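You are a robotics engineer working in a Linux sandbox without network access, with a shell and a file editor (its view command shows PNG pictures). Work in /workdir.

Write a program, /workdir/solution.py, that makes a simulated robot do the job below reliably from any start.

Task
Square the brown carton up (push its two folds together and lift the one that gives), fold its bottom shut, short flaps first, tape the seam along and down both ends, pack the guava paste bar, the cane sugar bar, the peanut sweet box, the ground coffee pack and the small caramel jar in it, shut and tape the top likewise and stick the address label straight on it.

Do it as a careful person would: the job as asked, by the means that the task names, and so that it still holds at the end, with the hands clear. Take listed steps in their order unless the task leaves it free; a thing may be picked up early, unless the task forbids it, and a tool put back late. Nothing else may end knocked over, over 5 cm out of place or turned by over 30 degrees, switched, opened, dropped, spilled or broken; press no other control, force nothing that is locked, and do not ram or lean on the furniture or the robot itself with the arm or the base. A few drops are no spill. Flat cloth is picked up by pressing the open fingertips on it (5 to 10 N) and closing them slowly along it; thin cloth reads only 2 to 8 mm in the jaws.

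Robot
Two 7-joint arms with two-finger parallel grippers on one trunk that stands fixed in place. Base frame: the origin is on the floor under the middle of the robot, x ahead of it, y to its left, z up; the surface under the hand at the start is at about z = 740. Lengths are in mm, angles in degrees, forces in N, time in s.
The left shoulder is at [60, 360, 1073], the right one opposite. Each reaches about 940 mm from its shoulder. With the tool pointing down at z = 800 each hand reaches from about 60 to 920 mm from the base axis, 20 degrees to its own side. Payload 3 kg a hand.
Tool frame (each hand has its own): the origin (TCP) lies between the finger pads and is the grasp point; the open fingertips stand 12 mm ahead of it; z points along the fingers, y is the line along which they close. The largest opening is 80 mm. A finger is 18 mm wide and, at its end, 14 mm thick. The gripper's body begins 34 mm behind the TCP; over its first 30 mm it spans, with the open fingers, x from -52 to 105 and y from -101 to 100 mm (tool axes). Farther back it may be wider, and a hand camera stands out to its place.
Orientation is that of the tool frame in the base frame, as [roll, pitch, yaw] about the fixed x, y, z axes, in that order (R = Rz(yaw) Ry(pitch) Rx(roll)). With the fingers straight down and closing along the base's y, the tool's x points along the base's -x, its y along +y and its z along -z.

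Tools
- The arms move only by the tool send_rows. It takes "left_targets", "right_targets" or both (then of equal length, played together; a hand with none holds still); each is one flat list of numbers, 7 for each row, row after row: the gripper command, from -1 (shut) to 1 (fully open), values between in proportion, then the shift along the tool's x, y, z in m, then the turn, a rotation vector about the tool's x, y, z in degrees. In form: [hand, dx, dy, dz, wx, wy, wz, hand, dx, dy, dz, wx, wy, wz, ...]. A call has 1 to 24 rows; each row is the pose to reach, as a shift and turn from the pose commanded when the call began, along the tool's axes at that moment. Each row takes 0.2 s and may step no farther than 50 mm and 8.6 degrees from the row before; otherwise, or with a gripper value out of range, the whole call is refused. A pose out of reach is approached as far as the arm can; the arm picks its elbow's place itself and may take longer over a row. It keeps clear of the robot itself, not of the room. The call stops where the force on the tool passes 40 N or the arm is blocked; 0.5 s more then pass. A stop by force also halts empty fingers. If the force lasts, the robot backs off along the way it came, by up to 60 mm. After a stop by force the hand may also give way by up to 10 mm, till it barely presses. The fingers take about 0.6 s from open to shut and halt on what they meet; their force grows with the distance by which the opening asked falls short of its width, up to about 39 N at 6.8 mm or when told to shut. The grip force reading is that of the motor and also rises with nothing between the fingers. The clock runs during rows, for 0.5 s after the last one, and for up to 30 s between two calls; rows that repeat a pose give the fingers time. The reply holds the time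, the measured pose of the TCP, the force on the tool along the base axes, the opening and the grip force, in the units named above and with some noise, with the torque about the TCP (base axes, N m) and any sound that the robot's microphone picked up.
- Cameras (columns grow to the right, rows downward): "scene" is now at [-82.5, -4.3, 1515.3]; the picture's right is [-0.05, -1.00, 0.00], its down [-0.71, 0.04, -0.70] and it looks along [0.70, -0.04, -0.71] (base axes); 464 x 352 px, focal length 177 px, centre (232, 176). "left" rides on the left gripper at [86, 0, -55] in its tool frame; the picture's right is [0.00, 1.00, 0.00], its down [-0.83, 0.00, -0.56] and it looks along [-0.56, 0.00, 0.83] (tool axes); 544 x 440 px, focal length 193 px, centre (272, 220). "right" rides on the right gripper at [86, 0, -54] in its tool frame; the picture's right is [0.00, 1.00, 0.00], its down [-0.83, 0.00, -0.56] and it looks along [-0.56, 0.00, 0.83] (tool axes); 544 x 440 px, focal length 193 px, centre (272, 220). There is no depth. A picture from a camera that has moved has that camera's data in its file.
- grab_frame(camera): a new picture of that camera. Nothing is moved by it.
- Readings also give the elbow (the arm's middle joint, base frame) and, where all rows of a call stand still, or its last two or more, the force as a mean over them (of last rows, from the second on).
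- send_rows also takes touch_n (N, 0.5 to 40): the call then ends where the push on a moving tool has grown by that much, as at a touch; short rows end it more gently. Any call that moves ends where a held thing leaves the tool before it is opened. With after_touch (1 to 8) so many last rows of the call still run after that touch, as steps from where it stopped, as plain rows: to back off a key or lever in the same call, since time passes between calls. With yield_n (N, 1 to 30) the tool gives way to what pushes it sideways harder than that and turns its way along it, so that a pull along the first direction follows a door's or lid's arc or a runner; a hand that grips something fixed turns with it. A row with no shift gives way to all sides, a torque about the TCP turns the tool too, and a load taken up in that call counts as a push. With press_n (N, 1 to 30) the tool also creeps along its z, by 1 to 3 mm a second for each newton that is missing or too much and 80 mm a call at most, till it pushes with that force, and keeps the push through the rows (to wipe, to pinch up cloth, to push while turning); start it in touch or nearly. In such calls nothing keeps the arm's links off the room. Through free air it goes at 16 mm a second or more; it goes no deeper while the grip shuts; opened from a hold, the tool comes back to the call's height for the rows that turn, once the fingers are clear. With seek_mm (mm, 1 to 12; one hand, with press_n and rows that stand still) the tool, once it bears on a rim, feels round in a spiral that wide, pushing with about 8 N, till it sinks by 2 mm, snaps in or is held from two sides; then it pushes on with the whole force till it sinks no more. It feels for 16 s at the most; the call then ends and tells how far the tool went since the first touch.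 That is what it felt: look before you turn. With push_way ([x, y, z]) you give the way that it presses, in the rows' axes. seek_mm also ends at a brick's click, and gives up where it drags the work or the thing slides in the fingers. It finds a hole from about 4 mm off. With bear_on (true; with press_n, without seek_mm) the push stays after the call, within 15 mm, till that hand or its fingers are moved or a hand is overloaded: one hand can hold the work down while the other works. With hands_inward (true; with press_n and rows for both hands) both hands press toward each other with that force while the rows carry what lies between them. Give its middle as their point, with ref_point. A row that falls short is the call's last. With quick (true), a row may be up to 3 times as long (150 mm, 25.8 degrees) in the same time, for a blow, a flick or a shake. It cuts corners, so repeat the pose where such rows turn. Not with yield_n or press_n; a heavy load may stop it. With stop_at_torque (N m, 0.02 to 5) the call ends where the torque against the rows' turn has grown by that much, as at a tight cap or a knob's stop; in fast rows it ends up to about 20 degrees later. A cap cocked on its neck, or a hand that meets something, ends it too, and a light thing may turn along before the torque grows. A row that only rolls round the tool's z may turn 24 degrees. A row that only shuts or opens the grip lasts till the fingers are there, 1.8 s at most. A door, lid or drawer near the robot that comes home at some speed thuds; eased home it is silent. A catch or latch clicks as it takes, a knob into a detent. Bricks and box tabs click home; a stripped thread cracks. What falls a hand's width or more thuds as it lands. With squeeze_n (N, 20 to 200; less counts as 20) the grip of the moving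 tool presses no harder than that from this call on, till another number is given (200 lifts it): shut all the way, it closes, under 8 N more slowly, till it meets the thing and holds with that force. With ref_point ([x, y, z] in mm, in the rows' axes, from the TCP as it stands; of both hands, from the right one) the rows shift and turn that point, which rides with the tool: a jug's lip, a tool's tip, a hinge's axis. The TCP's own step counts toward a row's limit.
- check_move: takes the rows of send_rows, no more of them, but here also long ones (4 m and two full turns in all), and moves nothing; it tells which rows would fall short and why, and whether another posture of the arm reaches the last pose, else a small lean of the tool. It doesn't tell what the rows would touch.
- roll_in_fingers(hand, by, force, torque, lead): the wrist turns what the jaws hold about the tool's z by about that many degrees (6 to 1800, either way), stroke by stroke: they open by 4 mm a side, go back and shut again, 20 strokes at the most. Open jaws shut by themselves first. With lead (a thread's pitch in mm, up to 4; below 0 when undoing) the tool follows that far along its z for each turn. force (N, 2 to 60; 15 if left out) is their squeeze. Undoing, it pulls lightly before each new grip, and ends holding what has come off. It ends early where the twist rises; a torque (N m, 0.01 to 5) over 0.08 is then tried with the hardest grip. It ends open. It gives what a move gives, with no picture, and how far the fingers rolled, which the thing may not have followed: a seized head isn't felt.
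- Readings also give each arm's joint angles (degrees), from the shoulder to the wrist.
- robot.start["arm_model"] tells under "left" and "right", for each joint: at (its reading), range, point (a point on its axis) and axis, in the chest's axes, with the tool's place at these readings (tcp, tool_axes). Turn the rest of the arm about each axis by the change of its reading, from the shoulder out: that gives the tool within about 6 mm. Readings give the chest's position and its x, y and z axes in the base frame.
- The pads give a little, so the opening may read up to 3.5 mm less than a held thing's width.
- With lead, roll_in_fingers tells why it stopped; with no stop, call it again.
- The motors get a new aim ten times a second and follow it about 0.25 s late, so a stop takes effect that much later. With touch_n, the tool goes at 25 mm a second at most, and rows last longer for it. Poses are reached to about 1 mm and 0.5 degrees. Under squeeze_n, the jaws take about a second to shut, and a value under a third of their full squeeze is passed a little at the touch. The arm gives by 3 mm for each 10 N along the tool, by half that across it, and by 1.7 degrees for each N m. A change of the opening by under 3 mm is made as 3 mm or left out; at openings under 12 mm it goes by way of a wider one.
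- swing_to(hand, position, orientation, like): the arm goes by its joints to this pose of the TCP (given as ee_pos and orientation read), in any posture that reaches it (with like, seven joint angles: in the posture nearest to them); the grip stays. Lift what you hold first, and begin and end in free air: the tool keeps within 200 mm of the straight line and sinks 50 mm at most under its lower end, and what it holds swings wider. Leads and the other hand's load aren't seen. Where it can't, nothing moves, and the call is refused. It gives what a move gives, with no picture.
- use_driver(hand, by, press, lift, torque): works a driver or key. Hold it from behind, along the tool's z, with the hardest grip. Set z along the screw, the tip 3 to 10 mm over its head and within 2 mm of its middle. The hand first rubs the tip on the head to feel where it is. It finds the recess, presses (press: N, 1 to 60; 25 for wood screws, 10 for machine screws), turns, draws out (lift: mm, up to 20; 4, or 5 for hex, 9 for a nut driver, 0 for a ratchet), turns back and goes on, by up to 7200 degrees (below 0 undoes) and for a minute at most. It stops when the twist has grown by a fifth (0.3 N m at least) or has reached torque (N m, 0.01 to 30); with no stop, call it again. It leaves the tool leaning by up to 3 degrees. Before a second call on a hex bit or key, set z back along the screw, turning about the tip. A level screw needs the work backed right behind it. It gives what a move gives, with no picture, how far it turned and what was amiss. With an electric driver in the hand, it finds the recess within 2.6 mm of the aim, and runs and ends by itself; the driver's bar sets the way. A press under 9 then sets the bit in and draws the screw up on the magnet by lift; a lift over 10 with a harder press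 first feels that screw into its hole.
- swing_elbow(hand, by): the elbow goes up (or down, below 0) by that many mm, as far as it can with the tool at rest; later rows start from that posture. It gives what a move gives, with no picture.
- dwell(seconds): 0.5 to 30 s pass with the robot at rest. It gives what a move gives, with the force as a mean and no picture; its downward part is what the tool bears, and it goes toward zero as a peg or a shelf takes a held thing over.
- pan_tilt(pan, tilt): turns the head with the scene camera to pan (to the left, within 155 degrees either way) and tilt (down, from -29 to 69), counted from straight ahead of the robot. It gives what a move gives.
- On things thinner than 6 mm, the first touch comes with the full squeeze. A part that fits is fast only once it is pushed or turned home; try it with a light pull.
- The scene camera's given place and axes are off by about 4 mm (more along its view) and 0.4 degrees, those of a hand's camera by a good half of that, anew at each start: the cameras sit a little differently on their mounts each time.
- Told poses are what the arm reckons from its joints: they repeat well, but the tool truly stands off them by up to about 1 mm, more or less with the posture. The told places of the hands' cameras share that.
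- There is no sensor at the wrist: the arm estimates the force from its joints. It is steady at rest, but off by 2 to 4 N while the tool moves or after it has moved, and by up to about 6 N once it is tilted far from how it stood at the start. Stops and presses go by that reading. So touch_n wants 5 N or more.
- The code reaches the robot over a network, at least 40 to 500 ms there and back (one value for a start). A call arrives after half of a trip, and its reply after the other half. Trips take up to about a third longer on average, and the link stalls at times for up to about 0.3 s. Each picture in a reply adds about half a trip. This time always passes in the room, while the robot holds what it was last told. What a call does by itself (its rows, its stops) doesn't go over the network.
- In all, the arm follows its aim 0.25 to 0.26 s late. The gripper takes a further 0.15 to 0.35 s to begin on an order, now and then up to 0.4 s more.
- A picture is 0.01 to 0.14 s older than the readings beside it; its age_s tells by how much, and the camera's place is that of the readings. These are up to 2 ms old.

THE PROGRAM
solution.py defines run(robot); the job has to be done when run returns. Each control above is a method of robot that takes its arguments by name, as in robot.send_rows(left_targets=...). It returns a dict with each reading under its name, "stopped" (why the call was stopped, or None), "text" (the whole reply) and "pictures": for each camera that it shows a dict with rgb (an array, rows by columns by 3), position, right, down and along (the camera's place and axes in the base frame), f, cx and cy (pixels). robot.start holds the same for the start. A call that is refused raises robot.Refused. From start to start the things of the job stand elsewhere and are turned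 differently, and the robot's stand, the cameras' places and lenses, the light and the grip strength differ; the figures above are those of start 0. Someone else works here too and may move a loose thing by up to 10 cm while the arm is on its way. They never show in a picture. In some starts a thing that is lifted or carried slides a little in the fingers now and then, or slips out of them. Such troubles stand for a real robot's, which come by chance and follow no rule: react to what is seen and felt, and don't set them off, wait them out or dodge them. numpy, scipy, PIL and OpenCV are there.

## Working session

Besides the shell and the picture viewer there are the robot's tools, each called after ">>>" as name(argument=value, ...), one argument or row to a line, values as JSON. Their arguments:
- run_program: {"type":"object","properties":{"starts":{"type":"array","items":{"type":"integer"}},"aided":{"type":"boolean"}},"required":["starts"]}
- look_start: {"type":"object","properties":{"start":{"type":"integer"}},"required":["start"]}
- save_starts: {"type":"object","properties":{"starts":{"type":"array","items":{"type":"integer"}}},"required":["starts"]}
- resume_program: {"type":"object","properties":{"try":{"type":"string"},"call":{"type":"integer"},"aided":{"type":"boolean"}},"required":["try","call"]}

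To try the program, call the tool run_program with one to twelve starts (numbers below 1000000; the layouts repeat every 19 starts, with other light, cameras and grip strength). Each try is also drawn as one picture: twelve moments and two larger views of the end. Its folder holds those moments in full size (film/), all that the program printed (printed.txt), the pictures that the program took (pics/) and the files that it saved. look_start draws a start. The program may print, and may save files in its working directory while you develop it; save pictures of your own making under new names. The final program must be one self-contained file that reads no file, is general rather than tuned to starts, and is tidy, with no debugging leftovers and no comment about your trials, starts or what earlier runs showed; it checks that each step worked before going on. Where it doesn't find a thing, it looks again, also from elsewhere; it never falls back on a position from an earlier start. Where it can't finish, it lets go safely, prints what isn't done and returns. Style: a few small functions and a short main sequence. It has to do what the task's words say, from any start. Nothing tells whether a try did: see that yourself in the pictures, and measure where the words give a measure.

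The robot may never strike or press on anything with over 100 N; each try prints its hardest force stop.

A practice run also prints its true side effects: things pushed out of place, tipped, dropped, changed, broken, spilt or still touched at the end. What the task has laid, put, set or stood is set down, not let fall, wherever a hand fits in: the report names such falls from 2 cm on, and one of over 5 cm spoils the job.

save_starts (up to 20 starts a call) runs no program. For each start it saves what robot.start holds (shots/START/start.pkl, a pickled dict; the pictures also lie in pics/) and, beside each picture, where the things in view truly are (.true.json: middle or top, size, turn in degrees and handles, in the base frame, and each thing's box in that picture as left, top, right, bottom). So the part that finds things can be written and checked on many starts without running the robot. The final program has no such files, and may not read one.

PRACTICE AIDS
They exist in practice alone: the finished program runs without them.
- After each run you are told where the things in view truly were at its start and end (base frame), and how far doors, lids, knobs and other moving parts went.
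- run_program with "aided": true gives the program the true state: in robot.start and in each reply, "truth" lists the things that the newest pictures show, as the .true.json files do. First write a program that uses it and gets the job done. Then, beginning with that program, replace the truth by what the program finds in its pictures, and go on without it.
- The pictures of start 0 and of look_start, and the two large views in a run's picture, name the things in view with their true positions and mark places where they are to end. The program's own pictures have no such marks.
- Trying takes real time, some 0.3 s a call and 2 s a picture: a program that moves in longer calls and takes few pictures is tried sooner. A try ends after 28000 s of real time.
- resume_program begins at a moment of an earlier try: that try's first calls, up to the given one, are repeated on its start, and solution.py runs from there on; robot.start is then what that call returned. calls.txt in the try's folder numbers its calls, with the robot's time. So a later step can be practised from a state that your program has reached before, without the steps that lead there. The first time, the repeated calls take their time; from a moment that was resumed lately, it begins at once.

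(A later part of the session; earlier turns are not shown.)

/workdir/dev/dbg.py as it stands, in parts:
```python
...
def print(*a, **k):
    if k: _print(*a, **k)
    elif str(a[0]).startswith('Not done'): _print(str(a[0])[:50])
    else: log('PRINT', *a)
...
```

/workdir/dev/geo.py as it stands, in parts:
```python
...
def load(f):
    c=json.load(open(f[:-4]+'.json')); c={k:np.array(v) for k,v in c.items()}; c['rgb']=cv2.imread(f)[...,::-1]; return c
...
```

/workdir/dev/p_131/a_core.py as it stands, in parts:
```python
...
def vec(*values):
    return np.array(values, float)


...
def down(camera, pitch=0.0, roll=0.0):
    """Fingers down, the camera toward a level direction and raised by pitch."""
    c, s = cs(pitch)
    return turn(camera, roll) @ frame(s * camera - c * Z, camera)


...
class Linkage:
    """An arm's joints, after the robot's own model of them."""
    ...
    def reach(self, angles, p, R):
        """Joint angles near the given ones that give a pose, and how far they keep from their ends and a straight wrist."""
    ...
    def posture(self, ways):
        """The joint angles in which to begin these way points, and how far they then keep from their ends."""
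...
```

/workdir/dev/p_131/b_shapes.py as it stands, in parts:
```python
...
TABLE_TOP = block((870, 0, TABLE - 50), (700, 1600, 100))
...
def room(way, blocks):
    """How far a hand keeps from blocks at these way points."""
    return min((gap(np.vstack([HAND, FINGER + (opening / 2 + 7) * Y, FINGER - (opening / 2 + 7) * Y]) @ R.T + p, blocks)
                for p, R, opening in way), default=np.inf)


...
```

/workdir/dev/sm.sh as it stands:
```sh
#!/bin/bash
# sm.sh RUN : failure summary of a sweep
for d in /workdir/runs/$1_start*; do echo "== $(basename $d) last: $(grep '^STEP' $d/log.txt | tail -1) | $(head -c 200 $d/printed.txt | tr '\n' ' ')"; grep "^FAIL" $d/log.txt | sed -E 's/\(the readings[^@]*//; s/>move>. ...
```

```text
truly, at the start (base frame, mm): brown carton middle [710.0, 125.0, 742.0], turned -90.0 degrees; guava paste bar middle [670.0, 318.0, 756.0], turned 95.0 degrees; brown carton inside top [665.0, 125.0, 828.0], turned -90.0 degrees; cane sugar bar middle [769.0, 333.0, 754.0], turned 143.0 degrees; peanut sweet box middle [866.0, 470.0, 757.0], turned 98.0 degrees; ground coffee pack middle [739.0, 458.0, 759.0], turned 68.0 degrees; small caramel jar middle [567.0, 366.0, 770.0], turned 1.0 degrees; address label middle [695.0, -435.0, 815.0], turned -90.0 degrees; brown carton back bottom flap middle [616.0, -45.0, 752.0], turned to 0.0 degrees (shut 90.0, open 0.0); brown carton left bottom flap middle [620.0, 160.0, 749.0], turned to 0.0 degrees (shut 90.0, open 0.0); brown carton back wall middle [710.0, -45.0, 752.0], turned to 178.0 degrees (shut 90.0, open 0.0); brown carton front bottom flap middle [616.0, 125.0, 742.0], turned to 0.0 degrees (shut 90.0, open 0.0); brown carton left wall middle [710.0, 160.0, 749.0], turned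 to 2.0 degrees (shut 90.0, open 0.0); red tape gun middle [724.0, -266.0, 769.0], turned 2.0 degrees; brown carton back top flap middle [804.0, -45.0, 752.0], turned to 0.0 degrees (shut 90.0, open 0.0)
truly, at the end (base frame, mm): brown carton middle [572.0, -68.0, 792.0], turned 137.0 degrees; address label middle [602.0, -37.0, 845.0], turned -134.0 degrees; label feeder middle [722.0, -435.0, 777.0], turned -90.0 degrees; red tape gun middle [723.0, -268.0, 769.0], turned 1.0 degrees; brown carton left top flap middle [686.0, -58.0, 839.0], turned to 89.9 degrees (shut 90.0, open 0.0); brown carton right top flap middle [572.0, 51.0, 839.0], turned to 89.9 degrees (shut 90.0, open 0.0); brown carton front top flap middle [601.0, -37.0, 843.0], turned to 90.1 degrees (shut 90.0, open 0.0); brown carton back top flap middle [657.0, 30.0, 843.0], turned to 90.1 degrees (shut 90.0, open 0.0); brown carton left wall middle [718.0, -86.0, 792.0], turned to 88.4 degrees (shut 90.0, open 0.0); brown carton right wall middle [540.0, 80.0, 792.0], turned to 88.4 degrees (shut 90.0, open 0.0); brown carton back wall middle [687.0, 62.0, 792.0], turned to 91.6 degrees (shut 90.0, open 0.0)
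truly, parts that move: brown carton back bottom flap turns from 90 (shut) to 0 (open) degrees: 0 at the start, -90.1 to 90.4 on the way, 90 at the end; brown carton left bottom flap turns from 90 (shut) to 0 (open) degrees: 0 at the start, 0 to 123.9 on the way, 89.7 at the end; brown carton back wall turns from 90 (shut) to 0 (open) degrees: 178 at the start, 45 to 178 on the way, 91.6 at the end; brown carton front bottom flap turns from 90 (shut) to 0 (open) degrees: 0 at the start, -109.2 to 90.3 on the way, 90 at the end; brown carton left wall turns from 90 (shut) to 0 (open) degrees: 2 at the start, 2 to 88.8 on the way, 88.4 at the end; brown carton back top flap turns from 90 (shut) to 0 (open) degrees: 0 at the start, -108.8 to 90.3 on the way, 90.1 at the end; brown carton left top flap turns from 90 (shut) to 0 (open) degrees: 0 at the start, -100.5 to 125.2 on the way, 89.9 at the end; brown carton right bottom flap turns from 90 (shut) to 0 (open) degrees: -0 at the start, -0.2 to 126.7 on the way, 89.7 at the end

start 124: the program ran to its end; ended at 1071 s after 529 calls; force stops 1, the hardest at 40 N; side effects: none; picture: runs/131_start124/film.png
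truly, at the start (base frame, mm): brown carton middle [710.0, 25.0, 742.0], turned -90.0 degrees; guava paste bar middle [806.0, 346.0, 756.0], turned -155.0 degrees; brown carton inside top [665.0, 25.0, 828.0], turned -90.0 degrees; cane sugar bar middle [671.0, 233.0, 754.0], turned 81.0 degrees; peanut sweet box middle [859.0, 243.0, 757.0], turned 49.0 degrees; ground coffee pack middle [708.0, 439.0, 759.0], turned -9.0 degrees; small caramel jar middle [587.0, 319.0, 770.0], turned 78.0 degrees; address label middle [695.0, -535.0, 815.0], turned -90.0 degrees; brown carton back bottom flap middle [616.0, -145.0, 752.0], turned to 0.0 degrees (shut 90.0, open 0.0); brown carton back wall middle [710.0, -145.0, 752.0], turned to 178.0 degrees (shut 90.0, open 0.0); red tape gun middle [724.0, -366.0, 769.0], turned 2.0 degrees; brown carton back top flap middle [804.0, -145.0, 752.0], turned to 0.0 degrees (shut 90.0, open 0.0); brown carton left bottom flap middle [620.0, 60.0, 749.0], turned to 0.0 degrees (shut 90.0, open 0.0); brown carton front bottom flap middle [616.0, 25.0, 742.0], turned to 0.0 degrees (shut 90.0, open 0.0); brown carton left wall middle [710.0, 60.0, 749.0], turned to 2.0 degrees (shut 90.0, open 0.0); label feeder middle [721.0, -535.0, 777.0], turned -90.0 degrees
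truly, at the end (base frame, mm): brown carton middle [566.0, -94.0, 792.0], turned 136.0 degrees; address label middle [598.0, -57.0, 845.0], turned -134.0 degrees; red tape gun middle [720.0, -366.0, 769.0], turned 2.0 degrees; brown carton left top flap middle [679.0, -85.0, 839.0], turned to 89.9 degrees (shut 90.0, open 0.0); brown carton front top flap middle [596.0, -63.0, 843.0], turned to 90.1 degrees (shut 90.0, open 0.0); brown carton left wall middle [711.0, -114.0, 792.0], turned to 87.7 degrees (shut 90.0, open 0.0); label feeder middle [722.0, -535.0, 777.0], turned -90.0 degrees; brown carton right top flap middle [568.0, 26.0, 839.0], turned to 89.9 degrees (shut 90.0, open 0.0); brown carton back top flap middle [651.0, 4.0, 843.0], turned to 90.1 degrees (shut 90.0, open 0.0); brown carton right wall middle [536.0, 55.0, 792.0], turned to 87.7 degrees (shut 90.0, open 0.0); brown carton back wall middle [681.0, 35.0, 792.0], turned to 92.3 degrees (shut 90.0, open 0.0)
truly, parts that move: brown carton back bottom flap turns from 90 (shut) to 0 (open) degrees: 0 at the start, -90 to 90.3 on the way, 90 at the end; brown carton back wall turns from 90 (shut) to 0 (open) degrees: 178 at the start, 45 to 178 on the way, 92.3 at the end; brown carton back top flap turns from 90 (shut) to 0 (open) degrees: 0 at the start, -107.7 to 90.3 on the way, 90.1 at the end; brown carton left bottom flap turns from 90 (shut) to 0 (open) degrees: 0 at the start, 0 to 123.6 on the way, 89.7 at the end; brown carton front bottom flap turns from 90 (shut) to 0 (open) degrees: 0 at the start, -108.5 to 90.3 on the way, 90 at the end; brown carton left wall turns from 90 (shut) to 0 (open) degrees: 2 at the start, 2 to 135 on the way, 87.7 at the end; brown carton left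 top flap turns from 90 (shut) to 0 (open) degrees: 0 at the start, -99.6 to 125.8 on the way, 89.9 at the end; brown carton front top flap turns from 90 (shut) to 0 (open) degrees: 0 at the start, -89.6 to 90.3 on the way, 90.1 at the end

start 125: the program ran to its end; ended at 1010 s after 517 calls; force stops 0; side effects: none; picture: runs/131_start125/film.png
truly, at the start (base frame, mm): brown carton middle [744.0, 53.0, 742.0], turned -93.0 degrees; guava paste bar middle [605.0, 365.0, 756.0], turned 52.0 degrees; brown carton inside top [699.0, 56.0, 828.0], turned -93.0 degrees; cane sugar bar middle [720.0, 366.0, 754.0], turned -170.0 degrees; peanut sweet box middle [710.0, 478.0, 757.0], turned 5.0 degrees; ground coffee pack middle [904.0, 438.0, 759.0], turned -96.0 degrees; small caramel jar middle [844.0, 301.0, 770.0], turned 30.0 degrees; address label middle [737.0, -493.0, 815.0], turned -110.0 degrees; brown carton back bottom flap middle [640.0, -111.0, 752.0], turned to 0.0 degrees (shut 90.0, open 0.0); brown carton back wall middle [734.0, -117.0, 752.0], turned to 178.0 degrees (shut 90.0, open 0.0); brown carton back top flap middle [828.0, -122.0, 752.0], turned to 0.0 degrees (shut 90.0, open 0.0); red tape gun middle [743.0, -320.0, 769.0], turned -1.0 degrees; brown carton front bottom flap middle [650.0, 59.0, 742.0], turned to 0.0 degrees (shut 90.0, open 0.0); brown carton left bottom flap middle [656.0, 93.0, 749.0], turned to 0.0 degrees (shut 90.0, open 0.0); brown carton left wall middle [746.0, 88.0, 749.0], turned to 2.0 degrees (shut 90.0, open 0.0); brown carton front top flap middle [838.0, 47.0, 742.0], turned to 0.0 degrees (shut 90.0, open 0.0)
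truly, at the end (base frame, mm): brown carton middle [566.0, -87.0, 792.0], turned 136.0 degrees; address label middle [601.0, -49.0, 845.0], turned -133.0 degrees; red tape gun middle [749.0, -332.0, 769.0], turned -13.0 degrees; brown carton left top flap middle [680.0, -79.0, 839.0], turned to 89.9 degrees (shut 90.0, open 0.0); brown carton front top flap middle [596.0, -56.0, 843.0], turned to 90.1 degrees (shut 90.0, open 0.0); brown carton left wall middle [712.0, -108.0, 792.0], turned to 87.9 degrees (shut 90.0, open 0.0); label feeder middle [763.0, -503.0, 777.0], turned -110.0 degrees; brown carton right top flap middle [569.0, 33.0, 839.0], turned to 89.9 degrees (shut 90.0, open 0.0); brown carton back top flap middle [652.0, 10.0, 843.0], turned to 90.1 degrees (shut 90.0, open 0.0); brown carton right wall middle [537.0, 62.0, 792.0], turned to 87.9 degrees (shut 90.0, open 0.0); brown carton back wall middle [683.0, 41.0, 792.0], turned to 92.1 degrees (shut 90.0, open 0.0)
truly, parts that move: brown carton back bottom flap turns from 90 (shut) to 0 (open) degrees: 0 at the start, -89.6 to 90.3 on the way, 90 at the end; brown carton back wall turns from 90 (shut) to 0 (open) degrees: 178 at the start, 45 to 178 on the way, 92.1 at the end; brown carton back top flap turns from 90 (shut) to 0 (open) degrees: 0 at the start, -108.7 to 90.3 on the way, 90.1 at the end; brown carton front bottom flap turns from 90 (shut) to 0 (open) degrees: 0 at the start, -107.8 to 90.3 on the way, 90 at the end; brown carton left bottom flap turns from 90 (shut) to 0 (open) degrees: 0 at the start, 0 to 124.2 on the way, 89.7 at the end; brown carton left wall turns from 90 (shut) to 0 (open) degrees: 2 at the start, 2 to 135 on the way, 87.9 at the end; brown carton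 front top flap turns from 90 (shut) to 0 (open) degrees: 0 at the start, -89.2 to 90.3 on the way, 90.1 at the end; brown carton left top flap turns from 90 (shut) to 0 (open) degrees: 0 at the start, -99.5 to 122 on the way, 89.9 at the end

start 126: the program ran to its end; ended at 1038 s after 495 calls; force stops 0; side effects: none; picture: runs/131_start126/film.png
truly, at the start (base frame, mm): brown carton middle [664.0, 110.0, 742.0], turned -76.0 degrees; guava paste bar middle [606.0, 307.0, 756.0], turned -79.0 degrees; brown carton inside top [621.0, 99.0, 828.0], turned -76.0 degrees; cane sugar bar middle [773.0, 333.0, 754.0], turned -78.0 degrees; peanut sweet box middle [928.0, 256.0, 757.0], turned -74.0 degrees; ground coffee pack middle [875.0, 444.0, 759.0], turned 156.0 degrees; small caramel jar middle [601.0, 459.0, 770.0], turned -116.0 degrees; address label middle [737.0, -512.0, 815.0], turned -61.0 degrees; brown carton back bottom flap middle [615.0, -78.0, 752.0], turned to 0.0 degrees (shut 90.0, open 0.0); brown carton back wall middle [706.0, -55.0, 752.0], turned to 178.0 degrees (shut 90.0, open 0.0); brown carton back top flap middle [797.0, -32.0, 752.0], turned to 0.0 degrees (shut 90.0, open 0.0); red tape gun middle [761.0, -326.0, 769.0], turned 5.0 degrees; brown carton front bottom flap middle [573.0, 87.0, 742.0], turned to 0.0 degrees (shut 90.0, open 0.0); brown carton left bottom flap middle [568.0, 122.0, 749.0], turned to 0.0 degrees (shut 90.0, open 0.0); brown carton left wall middle [655.0, 144.0, 749.0], turned to 2.0 degrees (shut 90.0, open 0.0); brown carton front top flap middle [755.0, 133.0, 742.0], turned to 0.0 degrees (shut 90.0, open 0.0)
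truly, at the end (base frame, mm): brown carton middle [570.0, -97.0, 792.0], turned 140.0 degrees; address label middle [604.0, -65.0, 845.0], turned -130.0 degrees; brown carton left top flap middle [685.0, -81.0, 839.0], turned to 89.9 degrees (shut 90.0, open 0.0); brown carton front top flap middle [598.0, -64.0, 843.0], turned to 90.2 degrees (shut 90.0, open 0.0); red tape gun middle [762.0, -329.0, 769.0], turned 5.0 degrees; label feeder middle [760.0, -500.0, 777.0], turned -61.0 degrees; brown carton left wall middle [719.0, -108.0, 792.0], turned to 89.6 degrees (shut 90.0, open 0.0); brown carton right top flap middle [565.0, 21.0, 839.0], turned to 89.9 degrees (shut 90.0, open 0.0); brown carton back top flap middle [653.0, 4.0, 843.0], turned to 90.1 degrees (shut 90.0, open 0.0); brown carton right wall middle [532.0, 49.0, 792.0], turned to 89.6 degrees (shut 90.0, open 0.0); brown carton back wall middle [681.0, 37.0, 792.0], turned to 90.4 degrees (shut 90.0, open 0.0)
truly, parts that move: brown carton back bottom flap turns from 90 (shut) to 0 (open) degrees: 0 at the start, -89.4 to 90.3 on the way, 90 at the end; brown carton back wall turns from 90 (shut) to 0 (open) degrees: 178 at the start, 45 to 178 on the way, 90.4 at the end; brown carton back top flap turns from 90 (shut) to 0 (open) degrees: 0 at the start, -109 to 90.3 on the way, 90.1 at the end; brown carton front bottom flap turns from 90 (shut) to 0 (open) degrees: 0 at the start, -109.2 to 90.3 on the way, 90 at the end; brown carton left bottom flap turns from 90 (shut) to 0 (open) degrees: 0 at the start, 0 to 127.5 on the way, 89.7 at the end; brown carton left wall turns from 90 (shut) to 0 (open) degrees: 2 at the start, 2 to 135 on the way, 89.6 at the end; brown carton front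 top flap turns from 90 (shut) to 0 (open) degrees: 0 at the start, -89.1 to 90.3 on the way, 90.2 at the end; brown carton left top flap turns from 90 (shut) to 0 (open) degrees: 0 at the start, -99.6 to 123 on the way, 89.9 at the end

start 127: the program ran to its end; ended at 1164 s after 559 calls; force stops 0; side effects: none; picture: runs/131_start127/film.png
truly, at the start (base frame, mm): guava paste bar middle [599.0, 365.0, 756.0], turned -108.0 degrees; brown carton inside top [665.0, 125.0, 828.0], turned -90.0 degrees; cane sugar bar middle [688.0, 309.0, 754.0], turned -69.0 degrees; peanut sweet box middle [890.0, 330.0, 757.0], turned -9.0 degrees; ground coffee pack middle [736.0, 512.0, 759.0], turned 178.0 degrees; small caramel jar middle [615.0, 477.0, 770.0], turned -46.0 degrees; address label middle [695.0, -435.0, 815.0], turned -90.0 degrees; brown carton left bottom flap middle [620.0, 160.0, 749.0], turned to 0.0 degrees (shut 90.0, open 0.0); brown carton front bottom flap middle [616.0, 125.0, 742.0], turned to 0.0 degrees (shut 90.0, open 0.0); brown carton back bottom flap middle [616.0, -45.0, 752.0], turned to 0.0 degrees (shut 90.0, open 0.0); brown carton left wall middle [710.0, 160.0, 749.0], turned to 2.0 degrees (shut 90.0, open 0.0)
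truly, at the end (base frame, mm): brown carton middle [569.0, -62.0, 792.0], turned 135.0 degrees; guava paste bar middle [675.0, -58.0, 763.0], turned -131.0 degrees; brown carton inside top [630.0, 0.0, 748.0], turned 135.0 degrees; cane sugar bar middle [567.0, 49.0, 761.0], turned 45.0 degrees; peanut sweet box middle [961.0, 334.0, 757.0], turned -11.0 degrees; ground coffee pack middle [736.0, 512.0, 759.0], turned 178.0 degrees; small caramel jar middle [615.0, 477.0, 770.0], turned -46.0 degrees; address label middle [695.0, -435.0, 815.0], turned -90.0 degrees; brown carton right top flap middle [517.0, 110.0, 867.0], turned to -50.1 degrees (shut 90.0, open 0.0); brown carton front top flap middle [548.0, -84.0, 874.0], turned to -44.3 degrees (shut 90.0, open 0.0); brown carton left top flap middle [739.0, -106.0, 867.0], turned to -49.3 degrees (shut 90.0, open 0.0); brown carton back top flap middle [711.0, 91.0, 869.0], turned to -53.5 degrees (shut 90.0, open 0.0); red tape gun middle [687.0, -249.0, 769.0], turned 2.0 degrees; label feeder middle [721.0, -435.0, 777.0], turned -90.0 degrees; brown carton right wall middle [541.0, 88.0, 792.0], turned to 87.8 degrees (shut 90.0, open 0.0); brown carton left wall middle [715.0, -84.0, 792.0], turned to 87.8 degrees (shut 90.0, open 0.0)
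truly, parts that move: brown carton left bottom flap turns from 90 (shut) to 0 (open) degrees: 0 at the start, 0 to 125.6 on the way, 89.8 at the end; brown carton front bottom flap turns from 90 (shut) to 0 (open) degrees: 0 at the start, -109.6 to 90.3 on the way, 90.1 at the end; brown carton back bottom flap turns from 90 (shut) to 0 (open) degrees: 0 at the start, -89.7 to 90.3 on the way, 90 at the end; brown carton left wall turns from 90 (shut) to 0 (open) degrees: 2 at the start, 2 to 135 on the way, 87.8 at the end; brown carton left top flap turns from 90 (shut) to 0 (open) degrees: 0 at the start, -99.9 to 0 on the way, -49.3 at the end; brown carton right bottom flap turns from 90 (shut) to 0 (open) degrees: -0 at the start, -0 to 123.3 on the way, 89.8 at the end; brown carton back wall turns from 90 (shut) to 0 (open) degrees: 178 at the start, 45 to 178 on the way, 92.2 at the end; brown carton back top flap turns from 90 (shut) to 0 (open) degrees: 0 at the start, -108 to 0.6 on the way, -53.5 at the end
Not done: pack the peanut sweet box; pack the grou

start 128: the program ran to its end; ended at 1039 s after 507 calls; force stops 0; side effects: none; picture: runs/131_start128/film.png
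truly, at the start (base frame, mm): guava paste bar middle [571.0, 178.0, 756.0], turned -99.0 degrees; brown carton inside top [682.0, 0.0, 828.0], turned -93.0 degrees; cane sugar bar middle [662.0, 209.0, 754.0], turned -66.0 degrees; peanut sweet box middle [845.0, 184.0, 757.0], turned -68.0 degrees; ground coffee pack middle [815.0, 351.0, 759.0], turned -49.0 degrees; small caramel jar middle [576.0, 306.0, 770.0], turned -73.0 degrees; address label middle [660.0, -624.0, 815.0], turned -85.0 degrees; brown carton back bottom flap middle [622.0, -166.0, 752.0], turned to 0.0 degrees (shut 90.0, open 0.0); brown carton right bottom flap middle [624.0, -202.0, 745.0], turned to -0.0 degrees (shut 90.0, open 0.0); brown carton left bottom flap middle [639.0, 38.0, 749.0], turned to 0.0 degrees (shut 90.0, open 0.0); brown carton back wall middle [716.0, -172.0, 752.0], turned to 178.0 degrees (shut 90.0, open 0.0); brown carton front bottom flap middle [633.0, 3.0, 742.0], turned to 0.0 degrees (shut 90.0, open 0.0); brown carton left wall middle [728.0, 33.0, 749.0], turned to 2.0 degrees (shut 90.0, open 0.0)
truly, at the end (base frame, mm): brown carton middle [564.0, -97.0, 792.0], turned 133.0 degrees; address label middle [600.0, -68.0, 845.0], turned -137.0 degrees; brown carton left top flap middle [678.0, -94.0, 839.0], turned to 89.9 degrees (shut 90.0, open 0.0); brown carton front top flap middle [595.0, -67.0, 843.0], turned to 90.1 degrees (shut 90.0, open 0.0); red tape gun middle [741.0, -423.0, 769.0], turned 9.0 degrees; brown carton left wall middle [709.0, -124.0, 792.0], turned to 88.0 degrees (shut 90.0, open 0.0); brown carton right top flap middle [572.0, 23.0, 839.0], turned to 89.9 degrees (shut 90.0, open 0.0); brown carton back top flap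 middle [655.0, -3.0, 843.0], turned to 90.1 degrees (shut 90.0, open 0.0); brown carton right wall middle [541.0, 53.0, 792.0], turned to 88.0 degrees (shut 90.0, open 0.0); brown carton back wall middle [686.0, 26.0, 792.0], turned to 92.0 degrees (shut 90.0, open 0.0); label feeder middle [686.0, -622.0, 777.0], turned -85.0 degrees
truly, parts that move: brown carton back bottom flap turns from 90 (shut) to 0 (open) degrees: 0 at the start, -89.2 to 90.3 on the way, 90 at the end; brown carton right bottom flap turns from 90 (shut) to 0 (open) degrees: -0 at the start, -0 to 123 on the way, 89.7 at the end; brown carton left bottom flap turns from 90 (shut) to 0 (open) degrees: 0 at the start, 0 to 123.7 on the way, 89.7 at the end; brown carton back wall turns from 90 (shut) to 0 (open) degrees: 178 at the start, 45 to 178 on the way, 92 at the end; brown carton front bottom flap turns from 90 (shut) to 0 (open) degrees: 0 at the start, -108.3 to 90.3 on the way, 90 at the end; brown carton left wall turns from 90 (shut) to 0 (open) degrees: 2 at the start, 2 to 135 on the way, 88 at the end; brown carton back top flap turns from 90 (shut) to 0 (open) degrees: 0 at the start, -108.5 to 90.3 on the way, 90.1 at the end; brown carton left top flap turns from 90 (shut) to 0 (open) degrees: 0 at the start, -99 to 122.2 on the way, 89.9 at the end

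start 129: the program ran to its end; ended at 888 s after 458 calls; force stops 0; side effects: none; picture: runs/131_start129/film.png
truly, at the start (base frame, mm): guava paste bar middle [625.0, 439.0, 756.0], turned -43.0 degrees; brown carton inside top [609.0, 223.0, 828.0], turned -78.0 degrees; cane sugar bar middle [886.0, 426.0, 754.0], turned 6.0 degrees; peanut sweet box middle [636.0, 630.0, 757.0], turned -101.0 degrees; ground coffee pack middle [807.0, 594.0, 759.0], turned -158.0 degrees; small caramel jar middle [554.0, 548.0, 770.0], turned 88.0 degrees; address label middle [765.0, -436.0, 815.0], turned -51.0 degrees; brown carton back bottom flap middle [596.0, 47.0, 752.0], turned to 0.0 degrees (shut 90.0, open 0.0); brown carton back wall middle [687.0, 66.0, 752.0], turned to 178.0 degrees (shut 90.0, open 0.0); brown carton left bottom flap middle [557.0, 248.0, 749.0], turned to 0.0 degrees (shut 90.0, open 0.0); brown carton front bottom flap middle [561.0, 213.0, 742.0], turned to 0.0 degrees (shut 90.0, open 0.0); brown carton left wall middle [645.0, 267.0, 749.0], turned to 2.0 degrees (shut 90.0, open 0.0); red tape gun middle [714.0, -205.0, 769.0], turned 12.0 degrees
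truly, at the end (base frame, mm): brown carton middle [573.0, -23.0, 792.0], turned 141.0 degrees; address label middle [607.0, 9.0, 845.0], turned -130.0 degrees; brown carton right top flap middle [567.0, 95.0, 839.0], turned to 89.9 degrees (shut 90.0, open 0.0); brown carton back top flap middle [655.0, 79.0, 843.0], turned to 90.1 degrees (shut 90.0, open 0.0); label feeder middle [785.0, -419.0, 777.0], turned -51.0 degrees; red tape gun middle [719.0, -199.0, 769.0], turned 0.0 degrees; brown carton right wall middle [534.0, 122.0, 792.0], turned to 89.7 degrees (shut 90.0, open 0.0); brown carton back wall middle [683.0, 112.0, 792.0], turned to 90.3 degrees (shut 90.0, open 0.0); brown carton front top flap middle [600.0, 11.0, 843.0], turned to 90.2 degrees (shut 90.0, open 0.0); brown carton left top flap middle [689.0, -5.0, 839.0], turned to 89.9 degrees (shut 90.0, open 0.0); brown carton left wall middle [722.0, -32.0, 792.0], turned to 89.7 degrees (shut 90.0, open 0.0)
truly, parts that move: brown carton back bottom flap turns from 90 (shut) to 0 (open) degrees: 0 at the start, -91.2 to 90.3 on the way, 90 at the end; brown carton back wall turns from 90 (shut) to 0 (open) degrees: 178 at the start, 45 to 178 on the way, 90.3 at the end; brown carton left bottom flap turns from 90 (shut) to 0 (open) degrees: 0 at the start, 0 to 127.3 on the way, 89.7 at the end; brown carton front bottom flap turns from 90 (shut) to 0 (open) degrees: 0 at the start, -107.6 to 90.3 on the way, 90 at the end; brown carton left wall turns from 90 (shut) to 0 (open) degrees: 2 at the start, 2 to 135 on the way, 89.7 at the end; brown carton left top flap turns from 90 (shut) to 0 (open) degrees: 0 at the start, -100.2 to 127.5 on the way, 89.9 at the end; brown carton front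 top flap turns from 90 (shut) to 0 (open) degrees: 0 at the start, -89.9 to 90.3 on the way, 90.2 at the end; brown carton right wall turns from 90 (shut) to 0 (open) degrees: 2 at the start, 2 to 135 on the way, 89.7 at the end

start 130: the program ran to its end; ended at 965 s after 497 calls; force stops 0; side effects: none; picture: runs/131_start130/film.png
truly, at the start (base frame, mm): guava paste bar middle [630.0, 424.0, 756.0], turned 46.0 degrees; brown carton inside top [639.0, 52.0, 828.0], turned -86.0 degrees; cane sugar bar middle [720.0, 303.0, 754.0], turned -178.0 degrees; peanut sweet box middle [870.0, 240.0, 757.0], turned 106.0 degrees; ground coffee pack middle [594.0, 288.0, 759.0], turned -52.0 degrees; small caramel jar middle [847.0, 346.0, 770.0], turned 140.0 degrees; address label middle [715.0, -531.0, 815.0], turned -100.0 degrees; brown carton back bottom flap middle [602.0, -121.0, 752.0], turned to 0.0 degrees (shut 90.0, open 0.0); brown carton back wall middle [695.0, -115.0, 752.0], turned to 178.0 degrees (shut 90.0, open 0.0); brown carton front bottom flap middle [590.0, 48.0, 742.0], turned to 0.0 degrees (shut 90.0, open 0.0); brown carton back top flap middle [789.0, -108.0, 752.0], turned to 0.0 degrees (shut 90.0, open 0.0); brown carton left bottom flap middle [591.0, 83.0, 749.0], turned to 0.0 degrees (shut 90.0, open 0.0); brown carton left wall middle [681.0, 90.0, 749.0], turned to 2.0 degrees (shut 90.0, open 0.0); brown carton front top flap middle [777.0, 62.0, 742.0], turned to 0.0 degrees (shut 90.0, open 0.0); brown carton left top flap middle [770.0, 96.0, 749.0], turned to 0.0 degrees (shut 90.0, open 0.0)
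truly, at the end (base frame, mm): brown carton middle [572.0, -90.0, 792.0], turned 136.0 degrees; address label middle [609.0, -58.0, 845.0], turned -133.0 degrees; brown carton left top flap middle [689.0, -82.0, 839.0], turned to 89.9 degrees (shut 90.0, open 0.0); brown carton front top flap middle [602.0, -59.0, 843.0], turned to 90.2 degrees (shut 90.0, open 0.0); red tape gun middle [764.0, -390.0, 769.0], turned 0.0 degrees; brown carton left wall middle [720.0, -112.0, 792.0], turned to 89.7 degrees (shut 90.0, open 0.0); brown carton right top flap middle [575.0, 27.0, 839.0], turned to 89.9 degrees (shut 90.0, open 0.0); label feeder middle [741.0, -535.0, 777.0], turned -100.0 degrees; brown carton back top flap middle [662.0, 4.0, 843.0], turned to 90.1 degrees (shut 90.0, open 0.0); brown carton right wall middle [544.0, 57.0, 792.0], turned to 89.7 degrees (shut 90.0, open 0.0); brown carton back wall middle [692.0, 36.0, 792.0], turned to 90.3 degrees (shut 90.0, open 0.0)
truly, parts that move: brown carton back bottom flap turns from 90 (shut) to 0 (open) degrees: 0 at the start, -89.6 to 90.3 on the way, 90 at the end; brown carton back wall turns from 90 (shut) to 0 (open) degrees: 178 at the start, 45 to 178 on the way, 90.3 at the end; brown carton front bottom flap turns from 90 (shut) to 0 (open) degrees: 0 at the start, -110.6 to 90.3 on the way, 90 at the end; brown carton back top flap turns from 90 (shut) to 0 (open) degrees: 0 at the start, -109 to 90.3 on the way, 90.1 at the end; brown carton left bottom flap turns from 90 (shut) to 0 (open) degrees: 0 at the start, 0 to 128.2 on the way, 89.7 at the end; brown carton left wall turns from 90 (shut) to 0 (open) degrees: 2 at the start, 2 to 135 on the way, 89.7 at the end; brown carton front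 top flap turns from 90 (shut) to 0 (open) degrees: 0 at the start, -89.8 to 90.3 on the way, 90.2 at the end; brown carton left top flap turns from 90 (shut) to 0 (open) degrees: 0 at the start, -99.4 to 126.5 on the way, 89.9 at the end

start 131: the program ran to its end; ended at 1262 s after 656 calls; force stops 0; side effects: none; picture: runs/131_start131/film.png
truly, at the start (base frame, mm): brown carton middle [710.0, 75.0, 742.0], turned -90.0 degrees; guava paste bar middle [888.0, 256.0, 756.0], turned 135.0 degrees; brown carton inside top [665.0, 75.0, 828.0], turned -90.0 degrees; cane sugar bar middle [648.0, 271.0, 754.0], turned -12.0 degrees; peanut sweet box middle [821.0, 438.0, 757.0], turned -116.0 degrees; ground coffee pack middle [712.0, 410.0, 759.0], turned -14.0 degrees; small caramel jar middle [658.0, 490.0, 770.0], turned -168.0 degrees; address label middle [695.0, -485.0, 815.0], turned -90.0 degrees; brown carton back bottom flap middle [616.0, -95.0, 752.0], turned to 0.0 degrees (shut 90.0, open 0.0); brown carton back wall middle [710.0, -95.0, 752.0], turned to 178.0 degrees (shut 90.0, open 0.0); brown carton back top flap middle [804.0, -95.0, 752.0], turned to 0.0 degrees (shut 90.0, open 0.0); red tape gun middle [724.0, -316.0, 769.0], turned 2.0 degrees; brown carton front bottom flap middle [616.0, 75.0, 742.0], turned to 0.0 degrees (shut 90.0, open 0.0); brown carton left bottom flap middle [620.0, 110.0, 749.0], turned to 0.0 degrees (shut 90.0, open 0.0); brown carton left wall middle [710.0, 110.0, 749.0], turned to 2.0 degrees (shut 90.0, open 0.0); brown carton front top flap middle [804.0, 75.0, 742.0], turned to 0.0 degrees (shut 90.0, open 0.0)
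truly, at the end (base frame, mm): brown carton middle [567.0, -96.0, 792.0], turned 137.0 degrees; address label middle [600.0, -57.0, 845.0], turned -133.0 degrees; red tape gun middle [722.0, -315.0, 769.0], turned 2.0 degrees; brown carton left top flap middle [681.0, -86.0, 839.0], turned to 89.9 degrees (shut 90.0, open 0.0); brown carton front top flap middle [596.0, -65.0, 843.0], turned to 90.1 degrees (shut 90.0, open 0.0); label feeder middle [722.0, -485.0, 777.0], turned -90.0 degrees; brown carton left wall middle [713.0, -115.0, 792.0], turned to 88.2 degrees (shut 90.0, open 0.0); brown carton right top flap middle [568.0, 24.0, 839.0], turned to 89.9 degrees (shut 90.0, open 0.0); brown carton back top flap middle [652.0, 2.0, 843.0], turned to 90.1 degrees (shut 90.0, open 0.0); brown carton right wall middle [536.0, 52.0, 792.0], turned to 88.2 degrees (shut 90.0, open 0.0); brown carton back wall middle [682.0, 34.0, 792.0], turned to 91.8 degrees (shut 90.0, open 0.0)
truly, parts that move: brown carton back bottom flap turns from 90 (shut) to 0 (open) degrees: 0 at the start, -89.5 to 90.3 on the way, 90 at the end; brown carton back wall turns from 90 (shut) to 0 (open) degrees: 178 at the start, 45 to 178 on the way, 91.8 at the end; brown carton back top flap turns from 90 (shut) to 0 (open) degrees: 0 at the start, -112.5 to 90.3 on the way, 90.1 at the end; brown carton front bottom flap turns from 90 (shut) to 0 (open) degrees: 0 at the start, -109.7 to 90.3 on the way, 90 at the end; brown carton left bottom flap turns from 90 (shut) to 0 (open) degrees: 0 at the start, 0 to 124.4 on the way, 89.7 at the end; brown carton left wall turns from 90 (shut) to 0 (open) degrees: 2 at the start, 2 to 135 on the way, 88.2 at the end; brown carton front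 top flap turns from 90 (shut) to 0 (open) degrees: 0 at the start, -89.7 to 90.3 on the way, 90.1 at the end; brown carton left top flap turns from 90 (shut) to 0 (open) degrees: 0 at the start, -99.9 to 126.9 on the way, 89.9 at the end
```

```bash
cd /workdir/dev; ./sm.sh 131
```

```text
== 131_start120 last: STEP 23 clear the hands n=519 t=1086 | 
      1 FAIL 1 make room it slipped out of the fingers @ make_room>bring_into_the_open>carry
      1 FAIL 8 turn the carton over it slipped out of the fingers @ turn_over>shift_carton>carry_between
== 131_start121 last: STEP 23 clear the hands n=559 t=1096 | 
      1 FAIL 15 pack the ground coffee pack it slipped out of the fingers @ pack>bring_into_the_open>carry>swing
      1 FAIL 17 fold the short top flaps  2 (left hand):  40 N @ shut_short_flaps>fold_short_flaps
== 131_start122 last: STEP 23 clear the hands n=533 t=1051 | 
      1 FAIL 14 pack the peanut sweet box a pose was out of reach @ pack>bring_into_the_open>lift_goods>take
== 131_start123 last: STEP 23 clear the hands n=629 t=1203 | 
      1 FAIL 2 square the carton up  7 (right hand):  40 N @ square_up>open_out
      1 FAIL 2 square the carton up  7 (left hand):  40 N @ square_up>open_out
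      1 FAIL 13 pack the cane sugar bar it slipped out of the fingers @ pack
      1 FAIL 14 pack the peanut sweet box it slipped out of the fingers @ pack>bring_into_the_open>shift
      1 FAIL 14 pack the peanut sweet box the fingers have missed @ pack>lift_goods>take
== 131_start124 last: STEP 23 clear the hands n=527 t=1067 | 
      1 FAIL 17 fold the short top flaps  2 (left hand):  40 N @ shut_short_flaps>fold_short_flaps
== 131_start125 last: STEP 23 clear the hands n=515 t=1008 | 
      1 FAIL 14 pack the peanut sweet box the fingers have missed @ pack>lift_goods>take
== 131_start126 last: STEP 23 clear the hands n=493 t=1035 | 
== 131_start127 last: STEP 14 pack the peanut sweet box n=537 t=1110 | Not done: pack the peanut sweet box; pack the grou 
      1 FAIL 7 tape the bottom it slipped out of the fingers @ tape_shut>take_gun
      1 FAIL 7 tape the bottom the roller finds no wall @ tape_shut>tape_far_end>g>feel_wall>require
      1 FAIL 14 pack the peanut sweet box the fingers have missed @ pack>lift_goods>take
      7 FAIL 14 pack the peanut sweet box a pose was out of reach @ pack>bring_into_the_open>lift_goods>take
== 131_start128 last: STEP 23 clear the hands n=505 t=1031 | 
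== 131_start129 last: STEP 23 clear the hands n=456 t=885 | 
== 131_start130 last: STEP 23 clear the hands n=495 t=962 | 
      1 FAIL 4 spread the long bottom flaps the long flaps do not stay spread @ spread_long_flaps>require
== 131_start131 last: STEP 23 clear the hands n=654 t=1258 | 
      1 FAIL 7 tape the bottom it slipped out of the fingers @ tape_shut>take_gun>shift
      1 FAIL 14 pack the peanut sweet box it slipped out of the fingers @ pack
      1 FAIL 14 pack the peanut sweet box something is in the way of the fingers @ pack>bring_into_the_open>lift_goods>take>require
      1 FAIL 14 pack the peanut sweet box something is under it @ pack>set_down>require
```

```bash
cd /workdir/dev; f=../runs/131_start127/log.txt; n=$(grep -n "STEP 14" $f | head -1 | cut -d: -f1); sed -n "$n,+52p" $f | grep -v "FIT.*card\|measure_carton" | cut -c1-190
```

```text
STEP 14 pack the peanut sweet box n=353 t=706
  358 t714 lookouts>swing l[620 330 1100] F[-1 -2 2] w59.6 q[8 1 -5 113 0 66 3]
FIT 359 peanut s 0.94 888 332 -10 | err -2.0 2.5 -1.0 tilt 0
  360 t719 approach>swing l[822 344 972] F[-1 -1 -1] w59.6 q[-21 35 24 98 -18 19 -179]
  361 t720 approach>approach l[823 344 882] F[-1 -3 1] w64.7
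FIT 362 peanut s 1.00 890 328 -9 | err 0.0 -1.5 0.1 tilt 0
FELT room peanut 92
  363 t722 lift_goods>take l[869 332 804] F[0 -3 1] w64.7
  364 t724 lift_goods>take l[890 328 770] F[-1 -3 1] w64.7
  365 t726 take>grip l[890 328 769] F[0 -3 0] w0.0
  366 t729 take>grip l[890 328 769] F[0 -3 0] w65.0
FAIL 14 pack the peanut sweet box Failed the fingers have missed @ pack>lift_goods>take
    bbf=90 btf=-54 fbf=90 ftf=-44 lbf=90 ltf=-49 lw=88 rbf=90 rtf=-50
PRINT Trouble at 'pack the peanut sweet box': the fingers have missed
  370 t731 let_go>grip r[600 -216 1190] F[-1 0 0] w50.1
  371 t732 let_go>withdraw r[561 -226 1200] F[-1 0 -3] w50.1
  372 t734 let_go>withdraw r[620 -330 1201] F[-2 1 0] w50.1
  373 t737 park>swing r[620 -331 1100] F[-2 0 0] w50.1 q[6 1 -3 113 0 66 3]
  374 t738 let_go>grip l[890 328 769] F[0 -2 0] w65.0
  375 t742 let_go>withdraw l[889 327 1080] F[0 -2 -1] w65.0
  376 t746 let_go>withdraw l[620 330 1079] F[1 -3 1] w65.0
  377 t751 park>swing l[620 330 1100] F[-1 -3 0] w65.0 q[-13 1 16 113 0 66 3]
STEP 14 pack the peanut sweet box n=381 t=757
  386 t764 lookouts>swing l[620 330 1100] F[0 -2 1] w65.0 q[4 1 -1 113 0 66 3]
FIT 387 peanut s 0.95 960 339 -9 | err -0.5 5.0 1.9 tilt 0
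  389 t784 approach>swing l[904 348 977] F[-1 -2 1] w65.0 q[-1 49 3 66 3 38 -191]
  390 t786 approach>approach l[904 348 886] F[-1 -3 -1] w65.0
FIT 391 peanut s 1.00 962 332 -12 | err 0.5 -1.5 -0.7 tilt 0
FELT room peanut 156
  392 t787 lift_goods>take l[938 336 813] F[0 -3 -1] w65.0 left hand out of reach, approached as far as the arm can: row 3 (row 3: the arm is stretched; short by 10.0 mm and 0.0 degrees)
FAIL 14 pack the peanut sweet box Failed a pose was out of reach @ pack>bring_into_the_open>lift_goods>take>move><genexpr>>play>call>call>require
    bbf=90 btf=-54 fbf=90 ftf=-44 lbf=90 ltf=-49 lw=88 rbf=90 rtf=-50
PRINT Trouble at 'pack the peanut sweet box': a pose was out of reach
  396 t789 let_go>grip r[600 -216 1190] F[-1 -1 0] w50.1
  397 t790 let_go>withdraw r[562 -227 1199] F[0 -1 -3] w50.1
  398 t792 let_go>withdraw r[620 -330 1200] F[-3 0 -3] w50.1
  399 t795 park>swing r[620 -331 1100] F[0 -2 0] w50.1 q[7 1 -4 113 0 66 3]
  400 t797 let_go>grip l[939 337 814] F[-1 -2 1] w65.0
  401 t800 let_go>withdraw l[936 338 1051] F[-1 -3 0] w65.0 left hand out of reach, approached as far as the arm can: row 13 (row 13: the arm is stretched; short by 10.0 mm and 0.0 degrees)
  402 t804 let_go>withdraw l[621 330 1079] F[1 -3 0] w65.0
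  403 t810 park>swing l[620 330 1100] F[-1 -1 0] w65.0 q[-11 1 14 113 0 66 4]
```

```bash
cd /workdir/dev; f=../runs/131_start122/log.txt; n=$(grep -n "STEP 14" $f | head -1 | cut -d: -f1); sed -n "$n,+42p" $f | grep -v "FIT.*card\|measure_carton" | cut -c1-190
```

```text
STEP 14 pack the peanut sweet box n=243 t=491
  248 t497 lookouts>swing l[620 330 1100] F[-2 -2 1] w59.6 q[9 1 -6 113 0 66 3]
FIT 249 peanut s 0.97 914 274 -78 | err -4.5 3.0 8.6 tilt 0
  251 t513 approach>swing l[860 334 963] F[-4 0 -1] w59.6 q[1 43 -4 79 49 43 98]
  252 t514 approach>approach l[861 334 873] F[-4 -1 1] w72.6
FIT 253 peanut s 0.99 918 268 -87 | err -0.5 -3.0 -0.4 tilt 0
FELT room peanut 2
  254 t516 lift_goods>take l[904 289 801] F[-2 1 0] w72.6
  255 t518 lift_goods>take l[913 271 774] F[-5 -1 -1] w72.6 left hand out of reach, approached as far as the arm can: row 8 (row 8: the arm is stretched; short by 6.0 mm and 0.0 degrees)
FAIL 14 pack the peanut sweet box Failed a pose was out of reach @ pack>bring_into_the_open>lift_goods>take>move><genexpr>>play>call>call>require
    bbf=90 btf=-54 fbf=90 ftf=-44 lbf=90 ltf=-49 lw=89 rbf=90 rtf=-50
PRINT Trouble at 'pack the peanut sweet box': a pose was out of reach
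  259 t520 let_go>grip r[601 -242 1190] F[-2 0 0] w50.2
  260 t521 let_go>withdraw r[561 -250 1200] F[-2 -1 0] w50.2
  261 t523 let_go>withdraw r[620 -330 1199] F[-3 0 0] w50.2
  262 t526 park>swing r[620 -330 1100] F[-3 1 3] w50.2 q[3 1 0 113 0 66 3]
  263 t528 let_go>grip l[913 271 774] F[-4 -1 -2] w72.6
  264 t531 let_go>withdraw l[914 271 1080] F[-3 0 -1] w72.6
  265 t535 let_go>withdraw l[620 329 1080] F[-2 -1 -2] w72.6
  266 t538 park>swing l[620 330 1100] F[-2 -2 0] w72.6 q[8 1 -5 113 0 66 3]
STEP 14 pack the peanut sweet box n=270 t=544
  275 t550 lookouts>swing l[620 330 1100] F[-3 -2 0] w72.6 q[7 1 -4 113 0 66 3]
FIT 276 peanut s 0.97 912 273 -78 | err -4.5 3.2 8.2 tilt 0
  278 t566 approach>swing l[859 333 962] F[-3 0 -1] w72.6 q[1 42 -4 80 49 42 98]
  279 t567 approach>approach l[858 333 873] F[-2 1 -1] w72.6
FIT 280 peanut s 1.00 915 269 -86 | err -1.8 -1.2 -0.2 tilt 0
FELT room peanut 2
  281 t569 lift_goods>take l[902 289 802] F[-2 -1 -1] w72.6
  282 t571 lift_goods>take l[914 268 770] F[-4 0 -2] w72.6
  283 t574 take>grip l[913 268 770] F[-4 0 -2] w44.9
  284 t575 bring_into_the_open>lift_goods l[915 269 810] F[-2 0 -2] w44.9
  285 t576 pack>bring_into_the_open l[915 269 859] F[-3 0 -2] w44.9
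  286 t578 bring_into_the_open>carry l[800 269 960] F[-3 0 -3] w44.9
  287 t578 carry>swing l[800 269 960] F[-3 0 -3] w44.9 q[-16 35 23 96 34 33 99]
```

```bash
cd /workdir/dev; cat ld.py; cat > t40.py <<'EOF'
from ld import *
import pickle
S=pickle.load(open('/workdir/shots/0/start.pkl','rb'))
L=Linkage(S,'left'); L.low[3]=6
for pitch in (0,10,20,26,38,45,50,55,60,70):
    out=[]
    for d in range(780,960,5):
        p=vec(60+d,360,770); R=down(X,pitch)
        q,m=L.reach(L.posture([(p-130*R[:,2],R)])[0],p,R)
        if m>-50: out.append((d,round(q[3]),round(q[5])))
    print(pitch,out[-1],[o for o in out if o[1]>=30][-1],[o for o in out if o[1]>=38][-1], round(room([(p,R,70)],[TABLE_TOP])))
EOF
python3 t40.py; grep -h "stretched" ../runs/1[0-3]*/log.txt | grep -i "take" | cut -c1-150 | sort | uniq | head -12
```

```text
import sys,json,glob,time
for f in sorted(glob.glob('/workdir/dev/p/*.py')): exec(open(f).read())
np.set_printoptions(precision=2,suppress=True,linewidth=200)
def pic(f):
    c=json.load(open(f[:-4]+'.json')); c={k:np.array(v) for k,v in c.items()}; c['rgb']=cv2.imread(f)[...,::-1]; return c
def V(run,n): return View(pic(glob.glob(f'/workdir/runs/{run}_*/pics/{n:03d}_*.png')[0]))
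def g(a,lo,hi): return cv2.cvtColor(np.uint8(np.clip((a-lo)/(hi-lo),0,1)*255),cv2.COLOR_GRAY2BGR)
0 (800, 35, 67) (800, 35, 67) (795, 42, 63) 18
10 (830, 38, 54) (830, 38, 54) (830, 38, 54) 17
20 (860, 30, 45) (860, 30, 45) (855, 40, 40) 16
26 (870, 36, 35) (870, 36, 35) (865, 44, 32) 15
38 (890, 30, 24) (890, 30, 24) (885, 39, 19) 15
45 (895, 26, 15) (890, 39, 10) (890, 39, 10) 15
50 (895, 30, 7) (895, 30, 7) (890, 39, 3) 15
55 (890, 36, -2) (890, 36, -2) (885, 44, -6) 11
60 (885, 37, -9) (885, 37, -9) (880, 44, -13) 6
70 (870, 35, -22) (870, 35, -22) (865, 42, -25) -5
  222 t513 lift_goods>take l[914 276 774] F[-1 -3 -2] w72.5 left hand out of reach, approached as far as the arm can: row 8 (row 8: the arm is stretch
  242 t553 lift_goods>take l[915 275 774] F[-2 -3 -2] w72.5 left hand out of reach, approached as far as the arm can: row 9 (row 9: the arm is stretch
  255 t518 lift_goods>take l[913 271 774] F[-5 -1 -1] w72.6 left hand out of reach, approached as far as the arm can: row 8 (row 8: the arm is stretch
  262 t593 lift_goods>take l[914 276 774] F[0 0 -3] w72.5 left hand out of reach, approached as far as the arm can: row 8 (row 8: the arm is stretched
  282 t633 lift_goods>take l[915 273 774] F[-2 -2 -1] w72.5 left hand out of reach, approached as far as the arm can: row 8 (row 8: the arm is stretch
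  392 t787 lift_goods>take l[938 336 813] F[0 -3 -1] w65.0 left hand out of reach, approached as far as the arm can: row 3 (row 3: the arm is stretche
  418 t847 lift_goods>take l[939 338 815] F[0 -2 0] w65.0 left hand out of reach, approached as far as the arm can: row 3 (row 3: the arm is stretched
  444 t908 lift_goods>take l[939 337 814] F[0 -2 0] w65.0 left hand out of reach, approached as far as the arm can: row 3 (row 3: the arm is stretched
  470 t965 lift_goods>take l[939 338 813] F[-1 -2 0] w65.0 left hand out of reach, approached as far as the arm can: row 3 (row 3: the arm is stretche
  496 t1022 lift_goods>take l[940 337 814] F[0 -3 -1] w65.0 left hand out of reach, approached as far as the arm can: row 3 (row 3: the arm is stretch
  522 t1082 lift_goods>take l[939 337 814] F[-1 -3 -1] w65.0 left hand out of reach, approached as far as the arm can: row 3 (row 3: the arm is stretc
  548 t1141 lift_goods>take l[940 338 816] F[0 -2 -1] w65.0 left hand out of reach, approached as far as the arm can: row 3 (row 3: the arm is stretch
```

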